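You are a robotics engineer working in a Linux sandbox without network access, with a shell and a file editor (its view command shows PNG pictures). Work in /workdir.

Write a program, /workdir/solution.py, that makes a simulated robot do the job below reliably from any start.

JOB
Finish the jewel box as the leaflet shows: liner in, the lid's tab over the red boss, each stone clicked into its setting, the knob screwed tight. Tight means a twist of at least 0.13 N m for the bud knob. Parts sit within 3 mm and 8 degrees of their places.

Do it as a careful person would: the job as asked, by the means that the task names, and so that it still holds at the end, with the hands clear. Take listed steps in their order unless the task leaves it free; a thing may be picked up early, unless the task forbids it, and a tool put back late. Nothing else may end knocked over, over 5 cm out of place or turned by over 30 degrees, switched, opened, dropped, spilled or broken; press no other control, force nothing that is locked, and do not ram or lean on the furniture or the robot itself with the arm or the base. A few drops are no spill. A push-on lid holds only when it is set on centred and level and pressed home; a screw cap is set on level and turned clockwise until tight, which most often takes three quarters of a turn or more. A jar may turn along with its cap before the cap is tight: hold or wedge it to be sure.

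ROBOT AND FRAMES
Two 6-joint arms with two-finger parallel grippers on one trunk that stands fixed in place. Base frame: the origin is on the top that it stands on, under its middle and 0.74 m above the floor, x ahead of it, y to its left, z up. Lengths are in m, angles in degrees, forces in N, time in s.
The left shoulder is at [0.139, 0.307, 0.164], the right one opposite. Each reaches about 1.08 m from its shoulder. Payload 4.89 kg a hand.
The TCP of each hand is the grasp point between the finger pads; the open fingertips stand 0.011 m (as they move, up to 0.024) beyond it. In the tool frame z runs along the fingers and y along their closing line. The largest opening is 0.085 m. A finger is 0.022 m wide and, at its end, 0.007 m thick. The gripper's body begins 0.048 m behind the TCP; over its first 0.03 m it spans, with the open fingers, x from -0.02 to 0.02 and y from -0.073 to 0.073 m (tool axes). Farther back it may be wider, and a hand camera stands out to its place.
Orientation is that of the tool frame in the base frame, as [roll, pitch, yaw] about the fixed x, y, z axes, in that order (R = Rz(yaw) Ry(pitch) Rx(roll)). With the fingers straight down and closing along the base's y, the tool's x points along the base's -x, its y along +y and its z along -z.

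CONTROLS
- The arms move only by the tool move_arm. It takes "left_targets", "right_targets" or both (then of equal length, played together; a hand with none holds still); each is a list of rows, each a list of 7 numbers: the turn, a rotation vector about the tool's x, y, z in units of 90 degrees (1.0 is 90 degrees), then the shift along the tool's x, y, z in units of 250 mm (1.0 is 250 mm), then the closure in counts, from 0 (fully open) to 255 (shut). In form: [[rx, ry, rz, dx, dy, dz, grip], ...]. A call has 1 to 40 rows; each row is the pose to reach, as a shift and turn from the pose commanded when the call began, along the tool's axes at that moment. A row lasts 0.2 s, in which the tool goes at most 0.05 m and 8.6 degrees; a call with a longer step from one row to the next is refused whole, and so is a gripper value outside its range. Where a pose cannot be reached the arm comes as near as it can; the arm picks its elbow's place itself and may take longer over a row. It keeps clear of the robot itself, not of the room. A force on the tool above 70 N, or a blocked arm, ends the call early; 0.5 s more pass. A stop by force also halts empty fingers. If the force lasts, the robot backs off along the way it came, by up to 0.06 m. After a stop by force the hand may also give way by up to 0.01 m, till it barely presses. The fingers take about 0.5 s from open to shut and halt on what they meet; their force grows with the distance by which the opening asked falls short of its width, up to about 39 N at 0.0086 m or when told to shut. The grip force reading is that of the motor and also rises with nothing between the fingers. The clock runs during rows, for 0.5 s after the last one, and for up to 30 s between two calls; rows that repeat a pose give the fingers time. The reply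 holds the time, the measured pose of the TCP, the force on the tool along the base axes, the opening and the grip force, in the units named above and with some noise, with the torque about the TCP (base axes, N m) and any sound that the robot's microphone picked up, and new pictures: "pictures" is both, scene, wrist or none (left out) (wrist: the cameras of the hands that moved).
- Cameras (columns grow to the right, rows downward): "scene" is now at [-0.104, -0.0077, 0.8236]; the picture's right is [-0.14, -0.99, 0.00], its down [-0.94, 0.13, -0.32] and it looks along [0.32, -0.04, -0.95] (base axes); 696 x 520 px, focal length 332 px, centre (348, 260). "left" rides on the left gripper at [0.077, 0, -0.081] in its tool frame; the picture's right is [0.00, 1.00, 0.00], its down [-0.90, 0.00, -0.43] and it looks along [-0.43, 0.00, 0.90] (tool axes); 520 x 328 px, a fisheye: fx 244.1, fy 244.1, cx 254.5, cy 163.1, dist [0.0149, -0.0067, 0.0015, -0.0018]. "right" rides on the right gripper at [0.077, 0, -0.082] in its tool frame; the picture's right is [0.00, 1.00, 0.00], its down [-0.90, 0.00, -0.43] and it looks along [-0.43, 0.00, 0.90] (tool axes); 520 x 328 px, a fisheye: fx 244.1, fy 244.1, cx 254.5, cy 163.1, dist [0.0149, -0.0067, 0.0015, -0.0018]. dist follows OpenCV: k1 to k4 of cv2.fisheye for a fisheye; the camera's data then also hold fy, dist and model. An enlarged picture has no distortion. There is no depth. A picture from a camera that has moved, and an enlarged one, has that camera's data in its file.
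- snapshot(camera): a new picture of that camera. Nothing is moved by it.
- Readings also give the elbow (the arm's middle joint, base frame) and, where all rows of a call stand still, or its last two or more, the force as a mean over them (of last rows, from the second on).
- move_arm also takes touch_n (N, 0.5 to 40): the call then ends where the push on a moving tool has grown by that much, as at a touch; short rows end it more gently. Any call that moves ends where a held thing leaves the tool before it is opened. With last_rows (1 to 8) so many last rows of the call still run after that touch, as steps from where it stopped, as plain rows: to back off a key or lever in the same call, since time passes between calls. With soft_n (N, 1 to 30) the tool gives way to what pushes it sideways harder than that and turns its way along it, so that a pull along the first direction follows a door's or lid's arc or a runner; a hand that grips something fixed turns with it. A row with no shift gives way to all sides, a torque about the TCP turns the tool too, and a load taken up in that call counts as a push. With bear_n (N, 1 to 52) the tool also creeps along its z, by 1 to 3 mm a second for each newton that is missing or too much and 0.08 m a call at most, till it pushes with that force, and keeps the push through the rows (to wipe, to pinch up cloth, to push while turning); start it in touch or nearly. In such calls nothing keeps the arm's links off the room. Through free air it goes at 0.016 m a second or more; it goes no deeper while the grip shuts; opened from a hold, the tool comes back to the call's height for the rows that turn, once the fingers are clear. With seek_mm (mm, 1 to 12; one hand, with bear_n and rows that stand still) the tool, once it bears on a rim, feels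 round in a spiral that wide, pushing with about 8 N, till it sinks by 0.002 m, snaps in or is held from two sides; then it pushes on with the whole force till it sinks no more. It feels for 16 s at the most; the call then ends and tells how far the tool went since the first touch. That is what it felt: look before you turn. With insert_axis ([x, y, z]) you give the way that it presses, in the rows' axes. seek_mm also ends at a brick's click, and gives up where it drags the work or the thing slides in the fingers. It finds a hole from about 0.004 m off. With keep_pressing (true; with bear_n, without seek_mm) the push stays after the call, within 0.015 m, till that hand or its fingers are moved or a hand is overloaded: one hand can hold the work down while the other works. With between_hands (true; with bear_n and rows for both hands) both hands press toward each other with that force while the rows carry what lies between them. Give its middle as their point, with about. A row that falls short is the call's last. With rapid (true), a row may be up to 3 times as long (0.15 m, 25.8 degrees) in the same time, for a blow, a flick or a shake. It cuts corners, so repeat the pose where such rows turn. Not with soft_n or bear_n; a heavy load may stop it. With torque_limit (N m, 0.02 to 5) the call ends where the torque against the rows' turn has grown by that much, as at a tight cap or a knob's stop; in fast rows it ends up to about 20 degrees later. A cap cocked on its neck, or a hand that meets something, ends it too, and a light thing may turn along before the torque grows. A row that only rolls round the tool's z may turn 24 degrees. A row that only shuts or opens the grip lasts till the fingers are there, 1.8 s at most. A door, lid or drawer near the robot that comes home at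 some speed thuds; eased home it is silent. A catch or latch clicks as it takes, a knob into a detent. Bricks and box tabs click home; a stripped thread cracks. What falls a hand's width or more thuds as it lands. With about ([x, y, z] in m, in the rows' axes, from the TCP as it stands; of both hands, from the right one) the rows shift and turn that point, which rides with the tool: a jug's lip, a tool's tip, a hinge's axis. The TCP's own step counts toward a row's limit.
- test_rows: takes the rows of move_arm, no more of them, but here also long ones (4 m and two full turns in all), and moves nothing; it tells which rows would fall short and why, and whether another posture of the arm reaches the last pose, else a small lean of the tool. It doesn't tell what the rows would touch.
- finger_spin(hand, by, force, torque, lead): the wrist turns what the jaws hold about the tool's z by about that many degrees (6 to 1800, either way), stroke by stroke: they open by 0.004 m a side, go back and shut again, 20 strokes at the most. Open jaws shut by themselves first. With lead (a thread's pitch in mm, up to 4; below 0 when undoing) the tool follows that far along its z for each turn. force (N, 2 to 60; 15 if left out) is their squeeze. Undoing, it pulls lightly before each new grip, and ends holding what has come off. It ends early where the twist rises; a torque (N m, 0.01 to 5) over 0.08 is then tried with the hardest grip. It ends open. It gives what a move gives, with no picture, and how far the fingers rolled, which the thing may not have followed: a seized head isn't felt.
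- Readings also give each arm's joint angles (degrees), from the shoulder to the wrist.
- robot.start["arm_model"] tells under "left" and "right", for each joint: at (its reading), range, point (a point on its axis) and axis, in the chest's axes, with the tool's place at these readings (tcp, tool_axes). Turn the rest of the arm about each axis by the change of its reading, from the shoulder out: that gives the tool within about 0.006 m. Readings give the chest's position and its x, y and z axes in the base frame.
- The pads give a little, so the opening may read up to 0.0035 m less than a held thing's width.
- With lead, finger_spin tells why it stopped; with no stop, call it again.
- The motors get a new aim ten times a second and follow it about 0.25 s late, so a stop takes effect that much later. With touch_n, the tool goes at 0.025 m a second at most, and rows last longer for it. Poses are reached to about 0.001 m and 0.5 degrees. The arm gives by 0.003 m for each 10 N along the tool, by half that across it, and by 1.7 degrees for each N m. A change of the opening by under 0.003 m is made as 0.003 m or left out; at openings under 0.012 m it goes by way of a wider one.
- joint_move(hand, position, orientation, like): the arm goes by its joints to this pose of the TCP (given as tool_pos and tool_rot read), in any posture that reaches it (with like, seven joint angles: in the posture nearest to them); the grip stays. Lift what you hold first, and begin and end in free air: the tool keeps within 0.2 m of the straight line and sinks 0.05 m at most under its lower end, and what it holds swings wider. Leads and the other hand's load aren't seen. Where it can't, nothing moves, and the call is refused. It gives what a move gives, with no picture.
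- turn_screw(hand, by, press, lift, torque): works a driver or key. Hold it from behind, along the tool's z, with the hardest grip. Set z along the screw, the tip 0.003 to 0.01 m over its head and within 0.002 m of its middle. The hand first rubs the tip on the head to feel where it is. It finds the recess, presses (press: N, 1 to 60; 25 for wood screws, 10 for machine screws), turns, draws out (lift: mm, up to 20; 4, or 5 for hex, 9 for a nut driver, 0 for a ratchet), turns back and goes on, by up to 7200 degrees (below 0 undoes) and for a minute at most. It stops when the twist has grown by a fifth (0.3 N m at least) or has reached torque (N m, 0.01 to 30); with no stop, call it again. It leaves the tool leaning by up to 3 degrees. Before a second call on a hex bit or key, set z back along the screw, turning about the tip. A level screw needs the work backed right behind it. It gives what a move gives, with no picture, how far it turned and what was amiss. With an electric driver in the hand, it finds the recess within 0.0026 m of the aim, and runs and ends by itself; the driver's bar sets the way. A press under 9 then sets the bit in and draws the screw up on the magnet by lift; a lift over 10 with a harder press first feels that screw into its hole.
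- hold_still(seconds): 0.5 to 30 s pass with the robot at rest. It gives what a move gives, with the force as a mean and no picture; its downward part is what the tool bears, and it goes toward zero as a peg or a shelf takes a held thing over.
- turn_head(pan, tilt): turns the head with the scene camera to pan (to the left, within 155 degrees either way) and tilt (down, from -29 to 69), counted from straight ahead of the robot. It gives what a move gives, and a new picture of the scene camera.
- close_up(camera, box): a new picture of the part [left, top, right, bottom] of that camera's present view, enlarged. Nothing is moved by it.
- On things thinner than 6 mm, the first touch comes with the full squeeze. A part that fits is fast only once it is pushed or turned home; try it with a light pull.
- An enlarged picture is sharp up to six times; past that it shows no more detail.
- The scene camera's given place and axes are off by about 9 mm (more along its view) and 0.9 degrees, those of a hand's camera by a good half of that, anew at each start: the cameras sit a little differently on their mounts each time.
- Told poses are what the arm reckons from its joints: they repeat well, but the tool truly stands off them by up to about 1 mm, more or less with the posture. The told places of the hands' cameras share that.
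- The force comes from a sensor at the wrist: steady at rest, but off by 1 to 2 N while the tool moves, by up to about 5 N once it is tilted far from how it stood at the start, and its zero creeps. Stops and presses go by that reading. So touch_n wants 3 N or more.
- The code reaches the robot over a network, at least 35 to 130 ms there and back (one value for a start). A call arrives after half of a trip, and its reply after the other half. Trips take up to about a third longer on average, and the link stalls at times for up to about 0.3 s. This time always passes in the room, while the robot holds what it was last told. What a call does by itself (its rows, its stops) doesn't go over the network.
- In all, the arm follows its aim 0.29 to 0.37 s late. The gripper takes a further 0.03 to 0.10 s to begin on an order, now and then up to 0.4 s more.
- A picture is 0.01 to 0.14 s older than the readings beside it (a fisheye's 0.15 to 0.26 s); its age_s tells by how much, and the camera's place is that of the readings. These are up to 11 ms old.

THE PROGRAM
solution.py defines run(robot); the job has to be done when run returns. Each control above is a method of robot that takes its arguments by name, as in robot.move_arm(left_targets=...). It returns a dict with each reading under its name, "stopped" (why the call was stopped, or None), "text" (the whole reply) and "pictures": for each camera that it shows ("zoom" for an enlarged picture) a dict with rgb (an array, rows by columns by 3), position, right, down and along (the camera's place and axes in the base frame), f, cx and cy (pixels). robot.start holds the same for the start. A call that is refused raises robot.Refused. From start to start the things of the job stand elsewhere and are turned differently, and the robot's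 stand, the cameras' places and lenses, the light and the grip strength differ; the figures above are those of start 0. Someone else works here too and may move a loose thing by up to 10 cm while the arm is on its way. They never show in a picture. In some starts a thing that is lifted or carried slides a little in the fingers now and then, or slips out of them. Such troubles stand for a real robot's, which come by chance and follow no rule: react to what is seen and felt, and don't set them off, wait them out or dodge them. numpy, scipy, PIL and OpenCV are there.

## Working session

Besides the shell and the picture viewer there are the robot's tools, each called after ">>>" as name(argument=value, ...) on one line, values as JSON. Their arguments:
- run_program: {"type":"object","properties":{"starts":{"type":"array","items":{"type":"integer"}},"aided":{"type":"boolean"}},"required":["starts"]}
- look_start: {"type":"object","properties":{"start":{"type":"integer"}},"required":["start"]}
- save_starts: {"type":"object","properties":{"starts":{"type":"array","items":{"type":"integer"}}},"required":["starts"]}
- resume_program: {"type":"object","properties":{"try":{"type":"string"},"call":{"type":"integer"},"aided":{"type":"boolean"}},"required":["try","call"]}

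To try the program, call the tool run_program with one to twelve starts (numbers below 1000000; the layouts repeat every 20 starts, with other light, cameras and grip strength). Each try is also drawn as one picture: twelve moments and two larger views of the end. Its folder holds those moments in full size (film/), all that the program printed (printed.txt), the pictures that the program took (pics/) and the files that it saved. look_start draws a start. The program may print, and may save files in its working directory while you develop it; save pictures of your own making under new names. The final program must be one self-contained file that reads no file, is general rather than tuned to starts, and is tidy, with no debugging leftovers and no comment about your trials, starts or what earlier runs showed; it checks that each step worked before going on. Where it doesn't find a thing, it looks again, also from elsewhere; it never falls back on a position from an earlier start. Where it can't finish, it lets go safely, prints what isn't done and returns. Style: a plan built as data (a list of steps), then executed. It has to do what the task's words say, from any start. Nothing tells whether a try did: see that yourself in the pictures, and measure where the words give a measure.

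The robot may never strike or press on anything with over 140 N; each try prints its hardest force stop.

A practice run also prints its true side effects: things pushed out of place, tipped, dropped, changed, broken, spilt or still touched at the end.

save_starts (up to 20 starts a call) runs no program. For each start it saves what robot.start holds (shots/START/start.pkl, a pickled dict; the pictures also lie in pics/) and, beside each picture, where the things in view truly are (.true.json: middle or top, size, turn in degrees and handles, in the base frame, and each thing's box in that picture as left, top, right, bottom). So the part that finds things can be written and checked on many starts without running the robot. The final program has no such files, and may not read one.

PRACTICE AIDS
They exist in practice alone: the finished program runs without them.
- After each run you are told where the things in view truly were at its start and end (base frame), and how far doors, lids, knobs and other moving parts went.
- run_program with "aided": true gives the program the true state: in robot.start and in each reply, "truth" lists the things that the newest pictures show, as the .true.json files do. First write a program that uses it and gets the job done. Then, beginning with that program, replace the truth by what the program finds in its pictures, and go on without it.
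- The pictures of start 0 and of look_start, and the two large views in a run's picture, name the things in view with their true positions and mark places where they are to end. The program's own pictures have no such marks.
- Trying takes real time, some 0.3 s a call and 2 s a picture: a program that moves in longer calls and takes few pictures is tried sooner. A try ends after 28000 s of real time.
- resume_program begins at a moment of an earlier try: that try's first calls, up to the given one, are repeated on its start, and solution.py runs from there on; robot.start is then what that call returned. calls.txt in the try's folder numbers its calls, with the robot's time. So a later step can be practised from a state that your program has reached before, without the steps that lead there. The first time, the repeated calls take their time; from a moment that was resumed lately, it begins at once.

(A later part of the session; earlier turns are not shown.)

```bash
cd /workdir; cat dev/build.sh; wc -l dev/*.py solution.py; cat dev/bench.py
```

```text
#!/bin/bash
# build.sh [dev [python settings for the drop hook]]
cd /workdir/dev
cat head.py cam.py shapes.py vis.py geo.py arm.py bench.py > ../solution.py
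[ "$1" = dev ] && cat shim.py >> ../solution.py
[ -n "$2" ] && cat sab.py >> ../solution.py && echo "$2" >> ../solution.py
python3 -c "import ast;ast.parse(open('/workdir/solution.py').read())" && wc -l ../solution.py
   209 dev/arm.py
   497 dev/bench.py
    30 dev/cal0.py
    83 dev/cal1.py
   112 dev/cam.py
    17 dev/data.py
    19 dev/drops.py
    47 dev/e1.py
    47 dev/e2.py
    26 dev/e3.py
    14 dev/e4.py
    44 dev/e5.py
    26 dev/e6.py
    47 dev/e7.py
    19 dev/evprobe.py
   140 dev/geo.py
    28 dev/head.py
   103 dev/kin.py
    37 dev/lib0.py
    64 dev/lib1.py
    56 dev/mkprobe.py
    13 dev/mont.py
    22 dev/p1.py
    16 dev/p2.py
    15 dev/rec.py
    11 dev/rep.py
    50 dev/sab.py
   136 dev/shapes.py
    79 dev/shim.py
    17 dev/t_cal.py
    14 dev/t_cal2.py
    15 dev/t_cal3.py
    35 dev/t_col.py
    25 dev/t_diff.py
    14 dev/t_diff2.py
    14 dev/t_edge.py
    17 dev/t_feat.py
    38 dev/t_fit.py
    16 dev/t_geo.py
    11 dev/t_p1.py
    40 dev/t_shape.py
     5 dev/t_show.py
     5 dev/t_show2.py
    47 dev/t_spot.py
    18 dev/t_tab.py
    16 dev/t_x.py
    17 dev/tri.py
   184 dev/vis.py
    34 dev/x_flip.py
    34 dev/x_flip2.py
    29 dev/x_tight.py
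  1436 solution.py
  4088 total

# ---------------------------------------------------------------- the work

@dataclass(frozen=True)
class Step:
    kind: Kind
    seat: tuple         # where the part's underside ends up, in the frame of the box or, once that is on, of the lid
    turns: tuple = ()   # how it may be turned there; a round part, anyhow
    entry: float = 0.0  # how far above its seat it meets the rim or the stud
    press: float = 0.0  # N
    clicks: bool = False
    thread: float = 0.0     # how far it is screwed down from there
    twist: float = 0.0      # N m, in a step that tightens a fitted part

    def __str__(self):
        return f"{'tighten' if self.twist else 'fit'} the {self.kind.name}"

    def target(self, host):
        return Thing(self.kind, np.array(self.seat), np.eye(3)).carried_by(host)


MAKESHIFT = 100     # the least cost of a grip that only serves to bring a part out into the open
PLAY = 0.014        # how much wider than a part the fingers open to take it


def grasp_pose(part, turn, lean, shift):
    """The pose that grips the part `shift` from the middle of the pads, and the height of the fingertips there."""
    pose = np.array([0.0, 0.0, 0.0, turn + (part.yaw if part.kind.repeats else 0), lean])
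    tips = max(part.kind.tips, 0.0015 + (0.011 * np.sign(lean) - shift) * np.sin(np.radians(lean)))
    pose[:3] = part.at + tips * UP - tool_axes(pose) @ [shift, 0, tip_reach(part.kind.grip)]
    return pose, tips


def proper_slant(kind):
    """Lean and shift of the grip that fits an upright part, or that turns a tipped one back."""
    return (25, np.clip(kind.body[:, 0].max() - 0.008, -0.005, 0.005)) if kind.righted else (0, 0)


def grasp_poses(part):
    """Ways to grip the part, and their costs."""
    kind, poses, costs = part.kind, [], []
    slants = itertools.product((0, 14, -14, 25, -25), (0, 0.005, -0.005))
    for turn, slant in itertools.product(range(-180, 180, 15), {proper_slant(kind), *slants}):
        askew = abs(wrap(turn, min(kind.repeats, 180))) if kind.repeats and kind is not LID else 0
        if kind is LINER and askew:
            continue
        pose, tips = grasp_pose(part, turn, *slant)
        proper = slant == proper_slant(kind) and (kind is LID or turn % (kind.repeats or 1) == 0)
        poses.append(pose)
        costs.append((0 if proper else MAKESHIFT + abs(slant[0]) + askew + 4000 * (tips - kind.tips) + 500 * abs(slant[1]))
                     + (abs(turn) / 2 if kind is LID else 0))
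    return np.array(poses), np.array(costs)


def poses_to_put(load, targets):
    """The poses of the tool that bring its load onto each of the targets."""
    axes = np.array([target.axes for target in targets]) @ load.axes.T
    _, lean, yaw = Rotation.from_matrix(axes).as_euler("xyz", degrees=True).T
    return np.c_[[target.at for target in targets] - axes @ load.at, yaw, lean]


class Bench:
    """What lies on the table, and the work on it. One arm works while the other is parked."""

    def __init__(self, robot, plan):
        self.robot = robot
        self.arms = [Arm(robot, "left"), Arm(robot, "right")]
        self.arm = None         # the arm at work
        self.scene_fix = None
        self.host = None        # the box and, once that is on, the lid; of no clarity while its place is in doubt
        self.last_look = None   # the arm that saw the host after the last step, and what it saw
        self.shift = 0.0        # how far the box has been slid ahead to get at a part behind it
        self.loose = []
        self.mistaken = []      # what the scene camera seemed to show, but a hand camera did not find
        self.upset = set()      # kinds of which a part may have fallen or tipped over
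        self.done, self.to_do = [], list(plan)

    def things(self, apart_from=None):
        on_lid = [step.target(self.host) for step in self.done if not step.kind.large]
        return [thing for thing in [self.host, *on_lid, *self.loose] if thing and thing is not apart_from]

    def rests(self, kind):
        return kind.rests if kind.upright in self.upset else [kind]

    # -- getting about

    def use(self, arm, scene_views=()):
        if arm is not self.arm:
            if self.arm:
                self.arm.park()
            self.arm = arm
            if arm:
                arm.unpark()
        if arm and (arm.fix is None or scene_views):
            self.scene_fix = arm.calibrate(list(scene_views)).get("scene", self.scene_fix)

    def go_above(self, poses, costs, height, opening=None, things=None, wanted=0.015):
        """Takes a hand to this height above the best of the poses, and gives that pose's index."""
        things = self.things() if things is None else things
        load, options = self.arm and self.arm.load, []
        openings = [load.kind.grip] if load else [opening, opening - PLAY]
        balls = np.vstack([hand_balls(width, load) for width in openings])
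        for arm in [self.arm] if load else self.arms:
            gaps = room_to_descend(arm.hand, things, poses, balls, height)
            yaws = unwound(arm.hand, np.vstack([arm.aim, poses]))[:, 3]
            effort = np.abs(yaws[1:] - yaws[0]) / 15 if arm is self.arm else 30
            totals = costs + effort + 60 * np.maximum(1 - gaps / wanted, 0)
            options += [(totals[index], index, arm) for index in np.flatnonzero(gaps > 0)]
        for _, index, arm in sorted(options, key=lambda option: option[0])[:40]:
            self.use(arm)
            if arm.travel(raised(poses[index], height), self.things(), opening, then=poses[index]):
                return index
        raise Trouble("no hand can get there")

    # -- finding things

    def note(self, views, doubted=()):
        """Adds the things on the table that these views show to those known."""
        host = self.host or Thing(BOX, np.zeros(3), np.eye(3))
        sought = {(rest, 0.0) for step in self.to_do for rest in self.rests(step.kind)} | {(host.kind, host.at[2])}
        seen = [thing for view in views for kind, z in sought for thing in spot(view, kind, z)
                if (on_wood(view, thing) or not thing.on_table)
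                and not any(other.kind is kind and apart(other, thing) < 0.01 for other in doubted)]
        known = self.things() if host.clarity else list(self.loose)
        # Large things go first, as small ones may be seen in them; a lid has also shown its tab.
        for thing in sorted(seen, key=lambda thing: (-round(thing.kind.upright.half, 2) if not thing.kind.large else -1,
                                                     -thing.clarity - 0.25 * (thing.kind is LID))):
            if all(other.gap(thing.at) > thing.kind.half / 2 and not (other.kind is thing.kind and other.kind.large)
                   for other in known):
                known.append(thing)
                if thing.kind is host.kind:
                    self.move_host(thing)
                else:
                    self.loose.append(thing)

    def survey(self):
        """Finds the things anew in enlarged pictures of the scene camera, with both arms out of its sight."""
        self.use(None)
        whole, pictures = View("scene", self.robot.start["pictures"]["scene"]), []
        for ys in ((-0.05, 0.46), (-0.46, 0.05)):
            corners = whole.pixel(np.array(list(itertools.product((-0.14, 0.38), ys, [0]))))
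            box = np.clip([corners.min(axis=0), corners.max(axis=0)], 0, whole.size).astype(int).ravel()
            pictures.append(self.robot.close_up(camera="scene", box=box.tolist())["pictures"]["zoom"])
        if self.scene_fix is None:
            self.use(self.arms[0], [View("scene", picture) for picture in pictures])
        self.loose = []
        self.note([View("scene", picture, self.scene_fix) for picture in pictures], self.mistaken)

    def search(self, found):
        """Looks over the table with the hand cameras until `found` gives something."""
        for y, x in itertools.product((0.0, 0.14, 0.28, -0.14, -0.28), (0.1, 0.22, -0.03)):
            if found():
                break
            poses = np.array([[*([x, y, 0.15] + 0.05 * ring(around)), around + turn, 0]
                              for around in range(0, 360, 30) for turn in (0, 180)])
            with suppress(Trouble):
                self.go_above(poses, 0, 0, 0.085)
                self.note([self.arm.look(WIDE)])
        return found()

    def move_host(self, seen):
        self.host = seen.turned(90 * round(wrap(self.host.yaw - seen.yaw) / 90)) if self.host else seen

    def look_over_host(self, turns=QUARTERS, ahead=-0.033):
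        yaws = self.host.yaw + np.array(turns)
        poses = np.array([[*(self.host.at + ring(yaw) * ahead)[:2], 0.125, yaw, 0] for yaw in yaws])
        self.go_above(poses, np.abs(wrap(yaws)) / 6, 0, 0.085)
        return self.arm.look()

    def measure_host(self):
        """Measures the box or the lid with the camera right over it, where no side wall blurs the outline."""
        for _ in range(3):
            view, before = self.look_over_host(), self.host
            seen = clearest([fit(view, before), *spot(view, before.kind, before.at[2])])
            if seen.clarity < 0.33:
                break
            self.move_host(seen)
            if apart(seen, before) < 0.008:
                return view
        self.host = replace(self.host, clarity=0.0)
        raise Trouble(f"the {self.host.kind.name} is not where it was")

    def find_host(self):
        """Finds and measures the box or the lid. The box's frame is turned so that its x points to the red boss."""
        if not self.search(lambda: self.host and self.host.clarity) and not self.host:
            raise Trouble("the box is not to be seen")
        self.measure_host()
        if self.host.kind is BOX:
            *visible, hidden = sorted(QUARTERS, key=lambda turn: abs(wrap(self.host.yaw + turn)))
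            showing = (turn for turn in visible
                       if shows_boss(self.look_over_host([turn], ahead=0.03), self.host.turned(turn)) > 0)
            self.host = self.host.turned(next(showing, hidden))

    def lying_about(self, kind):
        return sorted((thing for thing in self.loose if thing.kind.upright is kind), key=lambda thing: -thing.clarity)

    def choose(self, kind, attempt):
        if not self.lying_about(kind):
            self.survey()
        parts = self.search(lambda: self.lying_about(kind))
        if not parts:
            raise Trouble(f"no {kind.name} is to be seen")
        return parts[attempt % len(parts)]

    def correct(self, part, seen):
        self.loose = [thing for thing in self.loose if thing is not part and apart(thing, seen) > 0.012] + [seen]
        return seen

    def measure_part(self, part, view):
        """Finds the part again in a picture of the hand that hovers over it."""
        seen = fit(view, part, reach=0.003)
        others = [thing for rest in (self.rests(part.kind) if seen.clarity < 0.4 else [part.kind])
                  for thing in spot(view, rest, part.at[2]) if part.on_table or apart(thing, part) < 0.01]
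        nearest = min(others, key=lambda thing: apart(thing, part), default=None)
        if nearest and (seen.clarity < 0.4 or not part.kind.righted and apart(nearest, part) < part.kind.half):
            seen = clearest([seen, *(thing for thing in others if apart(thing, nearest) < 0.008)])
        if seen.clarity < 0.4:
            self.loose.remove(part)
            self.mistaken.append(part)
            raise Trouble(f"the {part.kind.name} is not where it was")
        return self.correct(part, with_notch_ahead(view, seen) if seen.kind is COLLAR else seen)

    def inspect(self, part):
        """Looks at a small part from three sides to tell how it lies."""
        views, headings = [], []
        for _ in range(3):
            poses = raised(grasp_poses(part)[0], 0.04)
            novelty = np.min([np.abs(wrap(poses[:, 3] - heading, 180)) for heading in headings] or [0], axis=0)
            best = self.go_above(poses, 2 * np.abs(poses[:, 4]) - np.minimum(novelty, 60), 0, 0.06)
            headings.append(poses[best, 3])
            views.append(self.arm.look())
            if len(views) == 1:
                part = self.measure_part(part, views[0])
        return self.correct(part, settle(views, part))

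    # -- handling parts

    def pick(self, part):
        """Grips the part; tells whether it is held the way that it can be fitted."""
        known_upside_down = part.clarity == 1 and part.kind in part.kind.rests[2:]
        if len(self.rests(part.kind)) > 1 and not known_upside_down:
            part = self.inspect(part)
        seen_at = None
        for _ in range(5):
            kind, (poses, costs) = part.kind, grasp_poses(part)
            things = self.things(part) if part.on_table or not kind.large else []
            best = self.go_above(poses, costs, 0.07 if kind.large else 0.04, kind.grip + PLAY, things)
            if seen_at is not None and np.linalg.norm(self.arm.aim[:3] - seen_at) < 0.006:
                break
            part, seen_at = self.measure_part(part, self.arm.look()), self.arm.aim[:3]
        arm = self.arm
        clear = arm.lower(poses[best])
        if not clear:
            arm.move(raised(arm.aim, 0.001))
            if arm.aim[2] - poses[best, 2] > 0.3 * kind.top + 0.001:
                raise Trouble(f"the fingers met something beside the {kind.name}")
        arm.take(part)
        self.loose.remove(part)
        proper = clear and costs[best] < MAKESHIFT and abs(arm.width - kind.grip) < 0.004
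        if proper and kind.righted:
            arm.load = replace(part, axes=turn_z(arm.pose[3])).righted().seen_from(arm.tool)
        else:
            arm.load = fit(arm.look(), arm.held).seen_from(arm.tool)
        return proper and not kind.righted and part.on_table

    def set_down(self):
        """Puts the load on a free place in the open, where it can be gripped again, and lets go."""
        arm, held, things = self.arm, self.arm.held, self.things()
        kind = held.kind
        xs, ys = np.arange(0.1, 0.3 - 1.4 * kind.half, 0.02), np.arange(-0.26, 0.25, 0.02)
        places = np.array(list(itertools.product(xs, ys, [0])))
        places = places[np.min([thing.gap(places) for thing in things], axis=0) > kind.half + 0.01]
        targets = [Thing(kind, place, turn_z(held.yaw + turn)) for place in places for turn in range(0, 360, 45)]
        poses = poses_to_put(arm.load, targets)
        costs = 50 * np.linalg.norm(poses[:, :2] - arm.aim[:2], axis=1)
        if kind.righted:
            grips = np.array([grasp_pose(target, 0, *proper_slant(kind))[0] for target in targets])
            gaps = room_to_descend(arm.hand, things, grips, hand_balls(kind.grip + PLAY), 0.04)
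            costs += MAKESHIFT * np.clip(1 - gaps / 0.03, 0, 1)
        best = self.go_above(poses, costs, 0.022 + kind.sag, wanted=0.03)
        arm.lower(poses[best], raised(poses[best], -0.015))
        self.loose.append(Thing(kind, arm.held.at * [1, 1, 0], turn_z(arm.held.yaw), 1.0))
        arm.let_go(0.02)
        arm.rise()
        return self.loose[-1]

    def fetch(self, part):
        """Takes the part up; if need be, it is first brought into the open and turned upright."""
        for _ in range(8):
            if self.pick(part):
                return
            part = self.set_down()
        raise Trouble(f"the {part.kind.name} cannot be gripped upright")

    def clear_host(self, step):
        """Takes a part that has fallen on the box or the lid off to the table."""
        view, seat, kind = self.look_over_host(), step.target(self.host), step.kind
        floors = [seat.at[2], seat.at[2] + step.entry] if kind.large else [seat.at[2]]
        seen = [thing for rest in kind.rests for z in floors for thing in spot(view, rest, z)]
        if not kind.large and filled(view, seat, kind.colour):
            seen.append(fit(view, seat))
        part = clearest(thing for thing in seen
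                        if thing.clarity > 0.45 and np.abs(self.host.local(thing.at)[:2]).max() < 0.064
                        and all(apart(thing, other) > 0.012 for other in self.things()[1:]))
        if part:
            self.loose.append(part)
            self.pick(part)
            return self.set_down()

    def pluck_knob(self, step, attempt):
        """Takes a fallen knob off the lid by its upper half. Gold on gold, it shows only as a change."""
        arm, before = self.last_look
        self.use(arm)
        place = new_on_lid(before, (self.measure_host(), self.host))
        if place is None:
            return None
        knob, (x, y, _) = step.target(self.host), place - self.host.at
        if np.hypot(x, y) > 0.02:   # not on the stud
            knob = Thing(KNOB.tipped, place, np.eye(3))
        height = max(knob.at[2] + KNOB.tips, self.host.at[2] + 0.0275) + tip_reach(KNOB.grip)
        poses = np.array([[*knob.at[:2], height, yaw, 0] for yaw in range(0, 360, 15)])
        costs = np.abs(wrap(poses[:, 3] - np.degrees(np.arctan2(y, x)) - 50 * (attempt - 1), 180))
        best = self.go_above(poses, costs, 0.04, KNOB.grip + PLAY, wanted=0.001)
        if not self.arm.lower(poses[best]):
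            raise Trouble(f"the fingers met something beside the {KNOB.name}")
        self.arm.take(knob)
        return self.set_down()

    def check_load(self, view):
        held = self.arm.held
        seen = fit(view, held)
        sunk = held.kind.large and apart(fit(view, held, IN_HAND, 0.008), held) > 0.002
        if sunk or apart(seen, held) > 0.0012 or seen.clarity < 0.5 * held.clarity:
            raise Trouble(f"the {held.kind.name} slid in the fingers")
        self.arm.load = seen.seen_from(self.arm.tool)

    def go_over_seat(self, step):
        """Takes the load above its seat, and gives the pose of the tool in which it is seated."""
        turns = step.turns or np.array(QUARTERS) + self.arm.held.yaw - self.arm.pose[3]
        poses = poses_to_put(self.arm.load, [step.target(self.host).turned(turn) for turn in turns])
        return poses[self.go_above(poses, 0, step.entry + 0.015 + step.kind.sag, things=[])]

    def put_in(self, step):
        arm = self.arm
        if step.kind.large:
            self.go_over_seat(step)
            self.check_load(arm.look())
        else:
            self.check_load(self.measure_host())
        seated = self.go_over_seat(step)
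        arm.clicked = False
        arm.lower(raised(seated, -0.003), touch=3)
        self.press_home(step, seated[2])
        if step.thread:
            self.screw_down(seated[2] - step.thread)
        arm.let_go()
        if step.kind is LID:
            self.host = replace(step.target(self.host), clarity=1.0)

    def press_home(self, step, height):
        """Presses the load until it is down at this height of the TCP and, if it is to, has clicked."""
        arm = self.arm
        proud = arm.pose[2] - height
        if -0.004 < proud < step.entry + 0.003:
            proud = arm.press(step.press) - height
            if proud > 0.002 and not arm.clicked:
                arm.stay(5, bear_n=step.press, seek_mm=3)
                proud = arm.press(step.press) - height
            if step.clicks and not arm.clicked:
                arm.press(2.4 * step.press)
        if step.clicks and arm.clicked:
            return
        if abs(proud) > 0.002:
            raise Trouble(f"the {step.kind.name} did not go home")
        if step.clicks:
            arm.load = replace(arm.load, kind=step.kind.tipped.tipped)
            raise Trouble(f"the {step.kind.name} went down without a click, as it does upside down")

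    def screw_down(self, height):
        """Spins the load down its thread until it seats, which has to be at this height of the TCP."""
        arm = self.arm
        load, arm.load = arm.load, None
        if not any(arm.spin(1800) for _ in range(4)) or arm.pose[2] > height + 0.002:
            any(arm.spin(-1800) for _ in range(4))
            arm.grip(0)
            arm.load = load
            raise Trouble(f"the {load.kind.name} did not run down its thread")

    def reach_around_middle(self):
        """Brings the open fingers down around the uppermost part in the middle of the lid, clear of the stones."""
        fitted = [step.target(self.host) for step in self.done if step.kind in (COLLAR, KNOB)]
        part = [self.host, *fitted][-1]
        pose = raised(grasp_pose(part, 45, 0, 0)[0], 0.002)
        self.go_above(pose[None], 0, 0.04, part.kind.grip + PLAY, things=[])
        if not self.arm.lower(pose):
            raise Trouble(f"the fingers met something beside the {part.kind.name}")

    def shift_host(self, shift):
        """Slides the closed box till it stands this far ahead of its own place."""
        if shift == self.shift:
            return
        self.reach_around_middle()
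        arm, start = self.arm, self.arm.aim
        arm.grip(0)
        arm.lower(start + [shift - self.shift, 0, 0, 0, 0], touch=25)
        self.host, self.shift = replace(self.host, at=self.host.at + (arm.aim - start)[:3] * [1, 1, 0]), shift
        arm.let_go()
        arm.rise()
        self.measure_host()

    def tighten(self, step):
        """Grips the fitted part and twists it tight. A light push keeps the box from turning along."""
        for _ in range(3):
            self.reach_around_middle()
            if self.arm.wring(step.twist, step.press):
                return
            self.arm.rise()
        raise Trouble(f"the {step.kind.name} does not come tight")

    # -- steps

    def free_hand(self):
        """Empties the hand at work; gives what it set down."""
        if self.arm and self.arm.load:
            return self.set_down()
        if self.arm:
            self.arm.let_go()

    def recover(self, step, attempt):
        """Looks round anew after a mishap; gives the step's part if it had to be taken off the box."""
        self.survey()
        needed = sum(other.kind is step.kind and not other.twist for other in self.to_do)
        if not self.host or len(self.lying_about(step.kind)) >= needed:
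            return None
        if step.kind is KNOB:
            return self.last_look and self.pluck_knob(step, attempt)
        return self.clear_host(step)

    def attempt(self, step, number):
        part = self.free_hand()
        if number and not part:
            part = self.recover(step, number)
        elif not self.host:
            self.survey()
        if number or not self.done:
            self.find_host()
        if step.twist:
            self.tighten(step)
        else:
            in_the_open = any(np.linalg.norm(thing.at) > 0.11 for thing in self.lying_about(step.kind))
            if number > 1 and self.host.kind is LID and not in_the_open:
                self.shift_host(0.04)   # a fallen part may lie between the box and the mast
            self.fetch(part or self.choose(step.kind, number))
            self.put_in(step)
        self.done.append(self.to_do.pop(0))
        self.last_look = None
        with suppress(Trouble):
            self.arm.rise()
            view = self.measure_host()
            self.last_look = self.arm, (view, self.host)
            self.shift_host(0.0)

    def do(self, step):
        for number in range(10):
            try:
                return self.attempt(step, number)
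            except (Trouble, self.robot.Refused) as trouble:
                print(f"To {step}: {trouble}.")
                self.upset.add(step.kind)
        raise Trouble(f"Could not {step}")


CLICK = dict(entry=0.004, press=20, clicks=True)
PLAN = [
    Step(LINER, (0, 0, 0.004), (90, -90), entry=0.036, press=6),
    Step(LID, (0, 0, 0.034), (0,), entry=0.007, press=15),
    *[Step(TURQUOISE, (x, y, 0.01), QUARTERS, **CLICK) for x in (0.045, -0.045) for y in (0.045, -0.045)],
    *[Step(CORAL, (x, 0, 0.01), **CLICK) for x in (0.045, -0.045)],
    *[Step(LAPIS, (0, y, 0.01), **CLICK) for y in (0.045, -0.045)],
    Step(COLLAR, (0, 0, 0.023), tuple(range(15, 360, 30)), entry=0.017, press=6),
    Step(KNOB, (0, 0, 0.0366), entry=0.004, press=4, thread=0.0056),
    Step(KNOB, (0, 0, 0.031), press=5, twist=0.18),
]


def run(robot):
    bench = Bench(robot, PLAN)
    try:
        for arm in reversed(bench.arms):
            arm.park()
        for step in PLAN:
            bench.do(step)
    except (Trouble, robot.Refused) as trouble:
        print(f"{trouble}. Not done:", "; ".join(map(str, bench.to_do)))
    for tidy_up in (bench.free_hand, lambda: bench.shift_host(0.0), lambda: bench.use(None)):
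        with suppress(Trouble, robot.Refused):
            tidy_up()
```

```bash
cd /workdir; cat dev/head.py dev/cam.py dev/shapes.py dev/vis.py
```

```text
"""Assembles the jewel box: liner, lid, eight stones, lotus collar and bud knob."""
import itertools
from contextlib import suppress
from dataclasses import dataclass, replace
from functools import cached_property

import cv2
import numpy as np
from scipy.ndimage import uniform_filter1d
from scipy.optimize import least_squares
from scipy.spatial.transform import Rotation

UP = np.array([0.0, 0.0, 1.0])
QUARTERS = (0, 90, -90, 180)


class Trouble(Exception):
    """A step did not go as it should."""


def turn_z(degrees):
    return Rotation.from_euler("z", degrees, degrees=True).as_matrix()


def wrap(degrees, period=360.0):
    return (degrees + period / 2) % period - period / 2


# ---------------------------------------------------------------- cameras

class View:
    """An enlarged picture. `fix` (turn and shift, camera axes) corrects the camera's told place."""

    def __init__(self, camera, picture, fix=np.zeros(6)):
        self.camera, self.picture = camera, picture
        told = np.column_stack([picture[name] for name in ("right", "down", "along")])
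        self.eye = np.array(picture["position"]) + told @ fix[3:]
        self.axes = told @ Rotation.from_rotvec(fix[:3]).as_matrix()
        self.focus, self.centre = picture["f"], np.array([picture["cx"], picture["cy"]])
        self.size = np.array(picture["rgb"].shape[1::-1])

    @cached_property
    def rgb(self):
        return cv2.GaussianBlur(self.picture["rgb"].astype(np.float32), (0, 0), 0.8) + 8.0

    @cached_property
    def tint(self):
        """Log of red/green, green/blue and brightness, each counted from the wood's."""
        red, green, blue = np.moveaxis(np.log(self.rgb), -1, 0)
        tint = np.dstack([red - green, green - blue, green])
        brown = np.hypot(tint[..., 0] - 0.3, tint[..., 1] - 0.35) < 0.25
        return tint - np.median(tint[brown] if brown.any() else tint[0], axis=0)

    @cached_property
    def wood(self):
        plain = (np.hypot(self.tint[..., 0], self.tint[..., 1]) < 0.18).astype(np.uint8)
        return cv2.morphologyEx(plain, cv2.MORPH_CLOSE, np.ones((5, 5))).astype(np.float32)

    def pixel(self, points):
        local = (points - self.eye) @ self.axes
        return self.centre + self.focus * local[..., :2] / np.maximum(local[..., 2:], 1e-3) - 0.5

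    def level(self, pixels, z=0.0):
        """Where the rays through these pixels meet the height z."""
        flat = (pixels + 0.5 - self.centre) / self.focus
        rays = flat @ self.axes[:, :2].T + self.axes[:, 2]
        return self.eye + rays * (z - self.eye[2]) / rays[..., 2:]

    def shows(self, pixels, border=2):
        return np.all((pixels >= border) & (pixels < self.size - border), axis=-1)


def sample(image, pixels):
    pixels = np.float32(pixels)
    return cv2.remap(image, pixels[..., 0], pixels[..., 1], cv2.INTER_LINEAR)


def summit(before, top, after):
    """Offset of a parabola's top from the middle one of three values."""
    return 0.5 * (before - after) / np.minimum(before - 2 * top + after, -1e-9)


def table_marks(view, grid):
    """The specks and scratches of the table as seen from above, and where they are in view."""
    pixels = view.pixel(grid)
    seen = np.float32(sample(view.wood, pixels) > 0.99)
    shade = sample(view.tint[..., 2], pixels) * seen
    fine, broad = (cv2.GaussianBlur(shade, (0, 0), s) / (cv2.GaussianBlur(seen, (0, 0), s) + 1e-6) for s in (1.1, 4))
    seen = cv2.erode(seen, np.ones((7, 7)))
    return (fine - broad) * seen, seen


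def match_marks(views, middle, reach, half, step=0.0007):
    """Rows of (view, other view, pixel, other pixel) for marks that two views share."""
    ticks = np.arange(-0.2, 0.2, step)
    grid = np.dstack([*np.meshgrid(middle[0] + ticks, middle[1] + ticks), np.zeros((len(ticks),) * 2)])
    maps = [table_marks(view, grid) for view in views]
    edge, matches = half + reach, []
    for i, j in itertools.combinations(range(len(views)), 2):
        (one, seen), (other, seen_too) = maps[i], maps[j]
        shared = cv2.blur(seen * seen_too, (2 * half + 1,) * 2) > 0.85
        shared = np.pad(shared[edge:-edge, edge:-edge], edge).astype(np.uint8)
        marks = cv2.goodFeaturesToTrack(one, 50, 0.02, 14, mask=shared, blockSize=9)
        for u, v in [] if marks is None else marks[:, 0].astype(int):
            likeness = cv2.matchTemplate(other[v - edge:v + edge + 1, u - edge:u + edge + 1],
                                         one[v - half:v + half + 1, u - half:u + half + 1], cv2.TM_CCOEFF_NORMED)
            _, best, _, (du, dv) = cv2.minMaxLoc(likeness)
            if best > 0.6 and 0 < du < 2 * reach and 0 < dv < 2 * reach:
                shift = np.array([du + summit(*likeness[dv, du - 1:du + 2]) - reach,
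                                  dv + summit(*likeness[dv - 1:dv + 2, du]) - reach, 0]) * step
                matches.append([i, j, *views[i].pixel(grid[v, u]), *views[j].pixel(grid[v, u] + shift)])
    return np.array(matches).reshape(-1, 6)


def calibrate(views, middle):
    """The fix for each camera that makes the table look the same in all these views."""
    cameras = sorted({view.camera for view in views})
    spread = np.tile([0.012, 0.012, 0.012, 0.005, 0.005, 0.012], len(cameras))

    def fixed(values):
        fixes = dict(zip(cameras, values.reshape(-1, 6)))
        return [View(view.camera, view.picture, fixes[view.camera]) for view in views]

    def gaps(values, matches):
        spots = np.array([view.level(matches[:, 2:].reshape(-1, 2, 2)) for view in fixed(values)])
        first, second, row = matches[:, 0].astype(int), matches[:, 1].astype(int), np.arange(len(matches))
        return (spots[first, row, 0] - spots[second, row, 1])[:, :2]

    values = 0 * spread
    for reach, half in ((56, 26), (6, 14)):
        matches = match_marks(fixed(values), middle, reach, half)
        for scale in (0.004, 0.001, 0.0003) if len(matches) else ():
            values = least_squares(lambda x: np.r_[gaps(x, matches).ravel(), 0.0003 * x / spread], values,
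                                   loss="cauchy", f_scale=scale, x_scale=spread).x
    agreeing = matches[np.linalg.norm(gaps(values, matches), axis=1) < 0.0006]
    if min(np.sum(agreeing[:, :2] == i) for i, view in enumerate(views) if view.camera != "scene") < 12:
        raise Trouble("the camera could not be calibrated on the table")
    return dict(zip(cameras, values.reshape(-1, 6)))


# ---------------------------------------------------------------- the things

QUARTER_TIP = Rotation.from_euler("y", 90, degrees=True).as_matrix()


def ring(degrees):
    return np.stack([np.cos(np.radians(degrees)), np.sin(np.radians(degrees)), np.zeros(np.shape(degrees))], axis=-1)


def solid(profile, corner=None):
    """Points on a convex body given by (half width, height) rings: round, or square with that corner radius."""
    around = ring(np.arange(0, 360, 7.5) + 3.75)
    if corner is None:
        return np.vstack([around * half + z * UP for half, z in profile])
    return np.vstack([np.sign(around) * (half - corner) + around * corner + z * UP for half, z in profile])


@dataclass(frozen=True, eq=False)
class Kind:
    """Measures count from the middle of the underside; x runs to the boss, the tab or a notch, or along the ridge."""
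    name: str
    colour: str
    body: np.ndarray    # points of the convex body that gives its outline
    blocks: tuple       # the room that it takes up, as blocks of (x, half width, corner radius, top)
    repeats: float      # the turn after which it looks the same; 0 for a round thing
    grip: float = 0.0   # its width between the pads
    tips: float = 0.0   # the height of the fingertips when it is gripped
    ways: int = 1       # how many ways of lying a picture can tell apart: upright, on its side, upside down
    righted: "Kind" = None  # for a part that has tipped over: what a quarter turn back makes of it

    @property
    def half(self):
        return self.body[:, :2].max()

    @property
    def large(self):
        return self.half > 0.03

    @property
    def top(self):
        return self.body[:, 2].max()

    @property
    def sag(self):
        """How much lower it may hang once it has slid and tilted in the fingers."""
        return 0.6 * self.half

    @property
    def upright(self):
        return self.righted.upright if self.righted else self

    @cached_property
    def tipped(self):
        """The same part after a quarter turn that takes its top to +x."""
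        body = (self.body - self.top / 2 * UP) @ QUARTER_TIP.T
        body[:, 2] -= body[:, 2].min()
        repeats = self.upright.repeats if self.righted else 360
        half = body[:, :2].max()
        return replace(self, body=body, blocks=((0, half, 0 if repeats >= 90 else half, body[:, 2].max()),),
                       repeats=repeats, righted=self)

    @property
    def rests(self):
        return [self.upright, self.upright.tipped, self.upright.tipped.tipped][:self.ways]


DOME = solid([(0.0089, 0.0005), (0.0089, 0.0106), (0.008, 0.0123), (0.0062, 0.0135), (0.001, 0.015)])
CUSHION = solid([(0.008, 0), (0.00885, 0.001), (0.00885, 0.0126), (0.0077, 0.0138)], 0.002)
BUD = solid([(0.011, 0), (0.0129, 0.0025), (0.0129, 0.0125), (0.0102, 0.0178), (0.0025, 0.028)])

BOX = Kind("box", "gold", solid([(0.0636, 0), (0.0636, 0.0396)], 0.002), ((0, 0.065, 0, 0.04),), 360)
LINER = Kind("liner", "red", solid([(0.0589, 0.003), (0.0589, 0.0052)], 0.001),
             ((0, 0.06, 0, 0.026),), 180, 0.016, 0.01)
LID = Kind("lid", "gold", solid([(0.0659, 0.0056), (0.0659, 0.0085)], 0.0005),
           ((0, 0.066, 0, 0.011), (0.066, 0.016, 0, 0.009), (0, 0.012, 0.012, 0.04)), 360, 0.024, 0.012)
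TURQUOISE = Kind("turquoise stone", "turquoise", CUSHION, ((0, 0.009, 0, 0.015),), 90, 0.018, 0.005, 2)
CORAL = Kind("coral stone", "red", DOME, ((0, 0.009, 0.009, 0.015),), 0, 0.018, 0.005, 3)
LAPIS = Kind("lapis stone", "blue", DOME, ((0, 0.009, 0.009, 0.015),), 0, 0.018, 0.005, 3)
COLLAR = Kind("lotus collar", "copper", solid([(0.0167, 0), (0.0171, 0.0065), (0.008, 0.008)]),
              ((0, 0.017, 0.017, 0.008),), 30, 0.033, 0.0015, 2)
KNOB = Kind("bud knob", "gold", BUD, ((0, 0.013, 0.013, 0.028),), 0, 0.026, 0.0035, 2)


@dataclass(eq=False)
class Thing:
    """A thing of some kind, or a bare frame, and where it is."""
    kind: Kind
    at: np.ndarray
    axes: np.ndarray
    clarity: float = 0.0    # the share of its outline that a picture showed

    @property
    def yaw(self):
        return np.degrees(np.arctan2(self.axes[1, 0], self.axes[0, 0]))

    @property
    def on_table(self):
        return self.at[2] < 0.002

    def point(self, local):
        return self.at + np.asarray(local) @ self.axes.T

    def local(self, points):
        return (points - self.at) @ self.axes

    def turned(self, degrees):
        return replace(self, axes=self.axes @ turn_z(degrees))

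    def righted(self):
        """The tipped thing, described as the kind that a quarter turn back makes of it."""
        axes, kind = self.axes @ QUARTER_TIP, self.kind.righted
        return Thing(kind, self.point(self.kind.top / 2 * UP) - kind.top / 2 * axes[:, 2], axes, self.clarity)

    def seen_from(self, frame):
        return replace(self, at=frame.local(self.at), axes=frame.axes.T @ self.axes)

    def carried_by(self, frame):
        return replace(self, at=frame.point(self.at), axes=frame.axes @ self.axes)

    def gap(self, points):
        """How far these points are from it, or from the space under it."""
        local, gaps = self.local(points), []
        for x, half, corner, top in self.kind.blocks:
            beyond = np.maximum(np.abs(local[..., :2] - [x, 0]) - half + corner, 0)
            aside = np.maximum(np.linalg.norm(beyond, axis=-1) - corner, 0)
            gaps.append(np.hypot(aside, np.maximum(local[..., 2] - top, 0)))
        return np.min(gaps, axis=0)


def apart(one, other):
    return np.linalg.norm(one.at - other.at)


def clearest(things):
    return max(things, key=lambda thing: thing.clarity, default=None)

# ---------------------------------------------------------------- finding things

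# How red/green and green/blue change from the surroundings to each colour. Copper's depends on the light.
TOWARD = {"turquoise": (-1.0, 0.0), "blue": (0.0, -1.0), "red": (0.9, -0.4), "gold": (0.0, 1.0)}
# How freely a thing may shift along and turn about x, y and z.
ON_TABLE = np.array([0.01, 0.01, 1e-5, 1e-5, 1e-5, 0.3])
IN_HAND = np.array([0.01, 0.01, 0.01, 1e-5, 1e-5, 0.3])


def outline(view, thing, count=120):
    """Points of the thing (in its own frame) along its outline in the picture, with the outward normals."""
    body = thing.kind.body
    pixels = view.pixel(thing.point(body))
    start = cv2.convexHull(np.float32(pixels), returnPoints=False)[:, 0]
    end = np.roll(start, -1)
    sides = pixels[end] - pixels[start]
    lengths = np.linalg.norm(sides, axis=1)
    along = np.interp(np.linspace(0, lengths.sum(), count, endpoint=False), np.r_[0, lengths.cumsum()], range(len(start) + 1))
    side, share = along.astype(int), (along % 1)[:, None]
    normals = sides[side][:, ::-1] * [1, -1] / lengths[side, None]
    return body[start[side]] * (1 - share) + body[end[side]] * share, normals


def find_edges(view, colour, pixels, normals, reach):
    """How far along each normal the colour ends, and how clearly. Shadows keep the hue, so they leave no edge."""
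    steps = np.arange(-reach - 1.5, reach + 1.6, 0.5)
    lines = pixels[:, None] + steps[:, None] * normals[:, None]
    rgb = sample(view.rgb, lines)
    inner, outer = rgb[:, :-4], rgb[:, 4:]
    change = inner[..., :2] * outer[..., 1:] - inner[..., 1:] * outer[..., :2]
    level = (inner[..., :2] + outer[..., :2]) * (inner[..., 1:] + outer[..., 1:]) / 4 + 1
    hue = sample(view.tint, lines)[:, :-4, :2]
    toward = TOWARD.get(colour) or hue / np.maximum(np.linalg.norm(hue, axis=2, keepdims=True), 0.12)
    strength = (change / level * toward).sum(axis=2)
    rank = strength[:, 1:-1]
    if colour == "gold":  # a gleam along the edge looks like an edge too: take the outermost
        peak = (rank > 0.07) & (rank >= strength[:, :-2]) & (rank >= strength[:, 2:])
        rank = np.where(peak & (hue[:, 1:-1, 1] > 0.15), 100 + steps[3:-3], rank)
    row, best = np.arange(len(pixels)), rank.argmax(axis=1) + 1
    scale = (toward / level)[row, best]
    around = [(change[row, best + k] * scale).sum(axis=1) for k in (-1, 0, 1)]
    return steps[best + 2] + 0.5 * np.clip(summit(*around), -2, 2), around[1] * view.shows(pixels, 4)


def fit(view, thing, spread=ON_TABLE, reach=0.005):
    """Lays the thing's outline on the picture's edges."""
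    def moved(change):
        return Thing(thing.kind, thing.at + change[:3], Rotation.from_rotvec(change[3:]).as_matrix() @ thing.axes)

    if thing.kind.repeats < 90:     # a round outline tells nothing of the turn
        spread = np.r_[spread[:5], 1e-5]
    widest = reach * view.focus / ((thing.at - view.eye) @ view.axes[:, 2])
    change = np.zeros(6)
    for span in np.ceil(np.maximum([widest, widest / 2, widest / 4, 3, 3], 3)):
        points, normals = outline(view, moved(change))
        pixels = view.pixel(moved(change).point(points))
        offset, strength = find_edges(view, thing.kind.colour, pixels, normals, span)
        weight = np.clip(strength / 0.15, 0, 1) ** 2

        def misses(x):
            return ((view.pixel(moved(x).point(points)) - pixels) * normals).sum(axis=1) - offset

        for _ in range(4):
            miss = misses(change)
            slope = np.column_stack([misses(change + 1e-5 * unit) - miss for unit in np.eye(6)]) / 1e-5
            trust = weight / (1 + (miss / (0.2 * span)) ** 2) / 10
            change = change - np.linalg.solve(slope.T * trust @ slope + np.diag(spread ** -2.0),
                                              slope.T @ (trust * miss) + change / spread ** 2)
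    return replace(moved(change), clarity=np.mean((strength > 0.05) & (np.abs(misses(change)) < 1.2)))


def colour_mask(tint, colour):
    red, yellow, light = np.moveaxis(tint, -1, 0)
    glare = (light > 0.3) & (np.hypot(red, yellow) > 0.12) & (red > -0.4)
    return {"turquoise": red < -0.4,
            "blue": yellow < -0.6,
            "red": (red > 0.3) & (yellow < 0.4 * red),
            "gold": (yellow > 0.17) & (yellow > 1.2 * red) & (red > -0.4),
            "copper": (red > 0.12) & (yellow > 0.3 * red) & (yellow < 1.2 * red) | glare}[colour]


def patch(view, thing, xs, ys, zs):
    """The tints on a flat grid of the thing's own points."""
    points = np.stack(np.meshgrid(xs, ys, zs, indexing="ij"), axis=-1).squeeze()
    return sample(view.tint, view.pixel(thing.point(points)))


def shows_tab(view, lid):
    tab, *beside = (np.median(patch(view, lid, np.linspace(0.071, 0.078, 5), y + np.linspace(-0.008, 0.008, 9), 0.0075),
                              axis=(0, 1)) for y in (0, -0.03, 0.03))
    redder, _, brighter = tab - np.max(beside, axis=0)
    return max(redder, 0.3 * brighter) - 0.15


def shows_boss(view, box):
    tints = patch(view, box, 0.067, np.linspace(-0.005, 0.005, 9), np.linspace(0.01, 0.03, 9))
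    return colour_mask(tints, "red").mean() - 0.15


def shows_ridge(view, liner):
    light = patch(view, liner, np.linspace(-0.04, 0.04, 41), np.linspace(-0.04, 0.04, 41), 0.02)[..., 2]
    return np.abs(np.diff(light.mean(axis=0))).sum() - np.abs(np.diff(light.mean(axis=1))).sum()


def facing(view, thing, shows_mark):
    """The square thing, turned so that its x lies on the mark; None if no mark shows."""
    best = max((thing.turned(quarter) for quarter in QUARTERS), key=lambda turned: shows_mark(view, turned))
    return best if shows_mark(view, best) > 0 else None


def with_notch_ahead(view, collar):
    """The collar, turned so that its x lies between two of its twelve petals. Gripped there, it cannot roll."""
    angles = np.arange(0, 360, 2.5)
    pixels, beyond = (view.pixel(collar.point(ring(angles) * radius + 0.007 * UP)) for radius in (0.0168, 0.0178))
    normals = (beyond - pixels) / np.linalg.norm(beyond - pixels, axis=1, keepdims=True)
    offset, strength = find_edges(view, collar.kind.colour, pixels, normals, 4)
    ripple = (offset - uniform_filter1d(offset, 12, mode="wrap")) * np.clip(strength / 0.15, 0, 1)
    return collar.turned(np.angle(-ripple @ np.exp(12j * np.radians(angles)), deg=True) / 12)


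def new_on_lid(before, after):
    """Where something of the knob's size has come onto the lid between two looks, each (view, lid); else None."""
    ticks = np.arange(-0.066, 0.066, 0.0005)
    old, new = (tints - cv2.GaussianBlur(tints, (0, 0), 6)
                for tints in (patch(view, lid, ticks, ticks, 0.023) for view, lid in (before, after)))
    change = np.maximum(new - cv2.dilate(old, None), cv2.erode(old, None) - new).clip(0)
    share = cv2.GaussianBlur(np.minimum(np.linalg.norm(change, axis=2) / 0.06, 1), (0, 0), 14)
    if share.max() > 0.6:
        return after[1].point([*ticks[list(np.unravel_index(share.argmax(), share.shape))], 0.011])


def guesses(view, kind, z):
    """A rough place for each patch of the kind's colour that has about its size, if it stands at height z."""
    mask = colour_mask(view.tint, kind.colour) | (kind is BOX and colour_mask(view.tint, LINER.colour))
    closing = np.ones((7, 7) if kind.upright in (LINER, COLLAR) else (3, 3))
    mask = cv2.morphologyEx(mask.astype(np.uint8), cv2.MORPH_CLOSE, closing)
    for blob in cv2.findContours(mask, cv2.RETR_LIST, cv2.CHAIN_APPROX_NONE)[0]:
        hull = cv2.convexHull(blob)[:, 0]
        if len(hull) < 4 or cv2.contourArea(blob, oriented=True) > 0:
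            continue
        level = z + kind.top * (1 if kind.upright.repeats >= 90 else 0.5)
        (x, y), _, angle = cv2.minAreaRect(np.float32(view.level(hull, level)[:, :2] * 1000))
        for turn in [0] if kind.large else range(0, kind.repeats or 1, 30):
            thing = Thing(kind, np.array([x / 1000, y / 1000, z]), turn_z(angle + turn))
            drawn = cv2.convexHull(np.float32(view.pixel(thing.point(kind.body))))
            if 0.65 < cv2.contourArea(hull) / cv2.contourArea(drawn) < 1.5:
                yield thing


def on_wood(view, thing):
    around = ring(np.arange(0, 360, 5)) * (1.45 * thing.kind.half + 0.008)
    return sample(view.wood, view.pixel(thing.point(around))[None]).mean() > 0.3


def filled(view, thing, colour):
    """Whether the middle of the thing has this colour."""
    middle = np.linspace(-0.45, 0.45, 13) * thing.kind.half
    return colour_mask(patch(view, thing, middle, middle, thing.kind.top), colour).mean() > 0.5


def spot(view, kind, z=0.0):
    """All things of this kind that the picture shows standing at height z; some more than once."""
    for guess in guesses(view, kind, z):
        thing = fit(view, guess, reach=0.003 + 0.08 * kind.half)
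        if thing.clarity < (0.25 if kind.large else 0.45):
            continue
        if kind is LID:
            thing = not filled(view, thing, LINER.colour) and facing(view, thing, shows_tab)
        elif kind is LINER:
            thing = facing(view, thing, shows_ridge)
        if thing:
            yield thing


def settle(views, part):
    """The way of lying that agrees best with all these views; in doubt, the part's present one."""
    def follow(thing, favour=0.0):
        fits = list(itertools.accumulate(views, lambda last, view: fit(view, last, reach=0.004), initial=thing))[1:]
        scatter = max(apart(one, other) for one in fits for other in fits)
        return replace(fits[-1], clarity=np.mean([fitted.clarity for fitted in fits]) - 100 * scatter + favour)

    others = [follow(Thing(rest, part.at, turn_z(yaw))) for rest in part.kind.rests for yaw in range(0, rest.repeats or 1, 30)]
    return clearest([follow(part, favour=0.08), *others])
```

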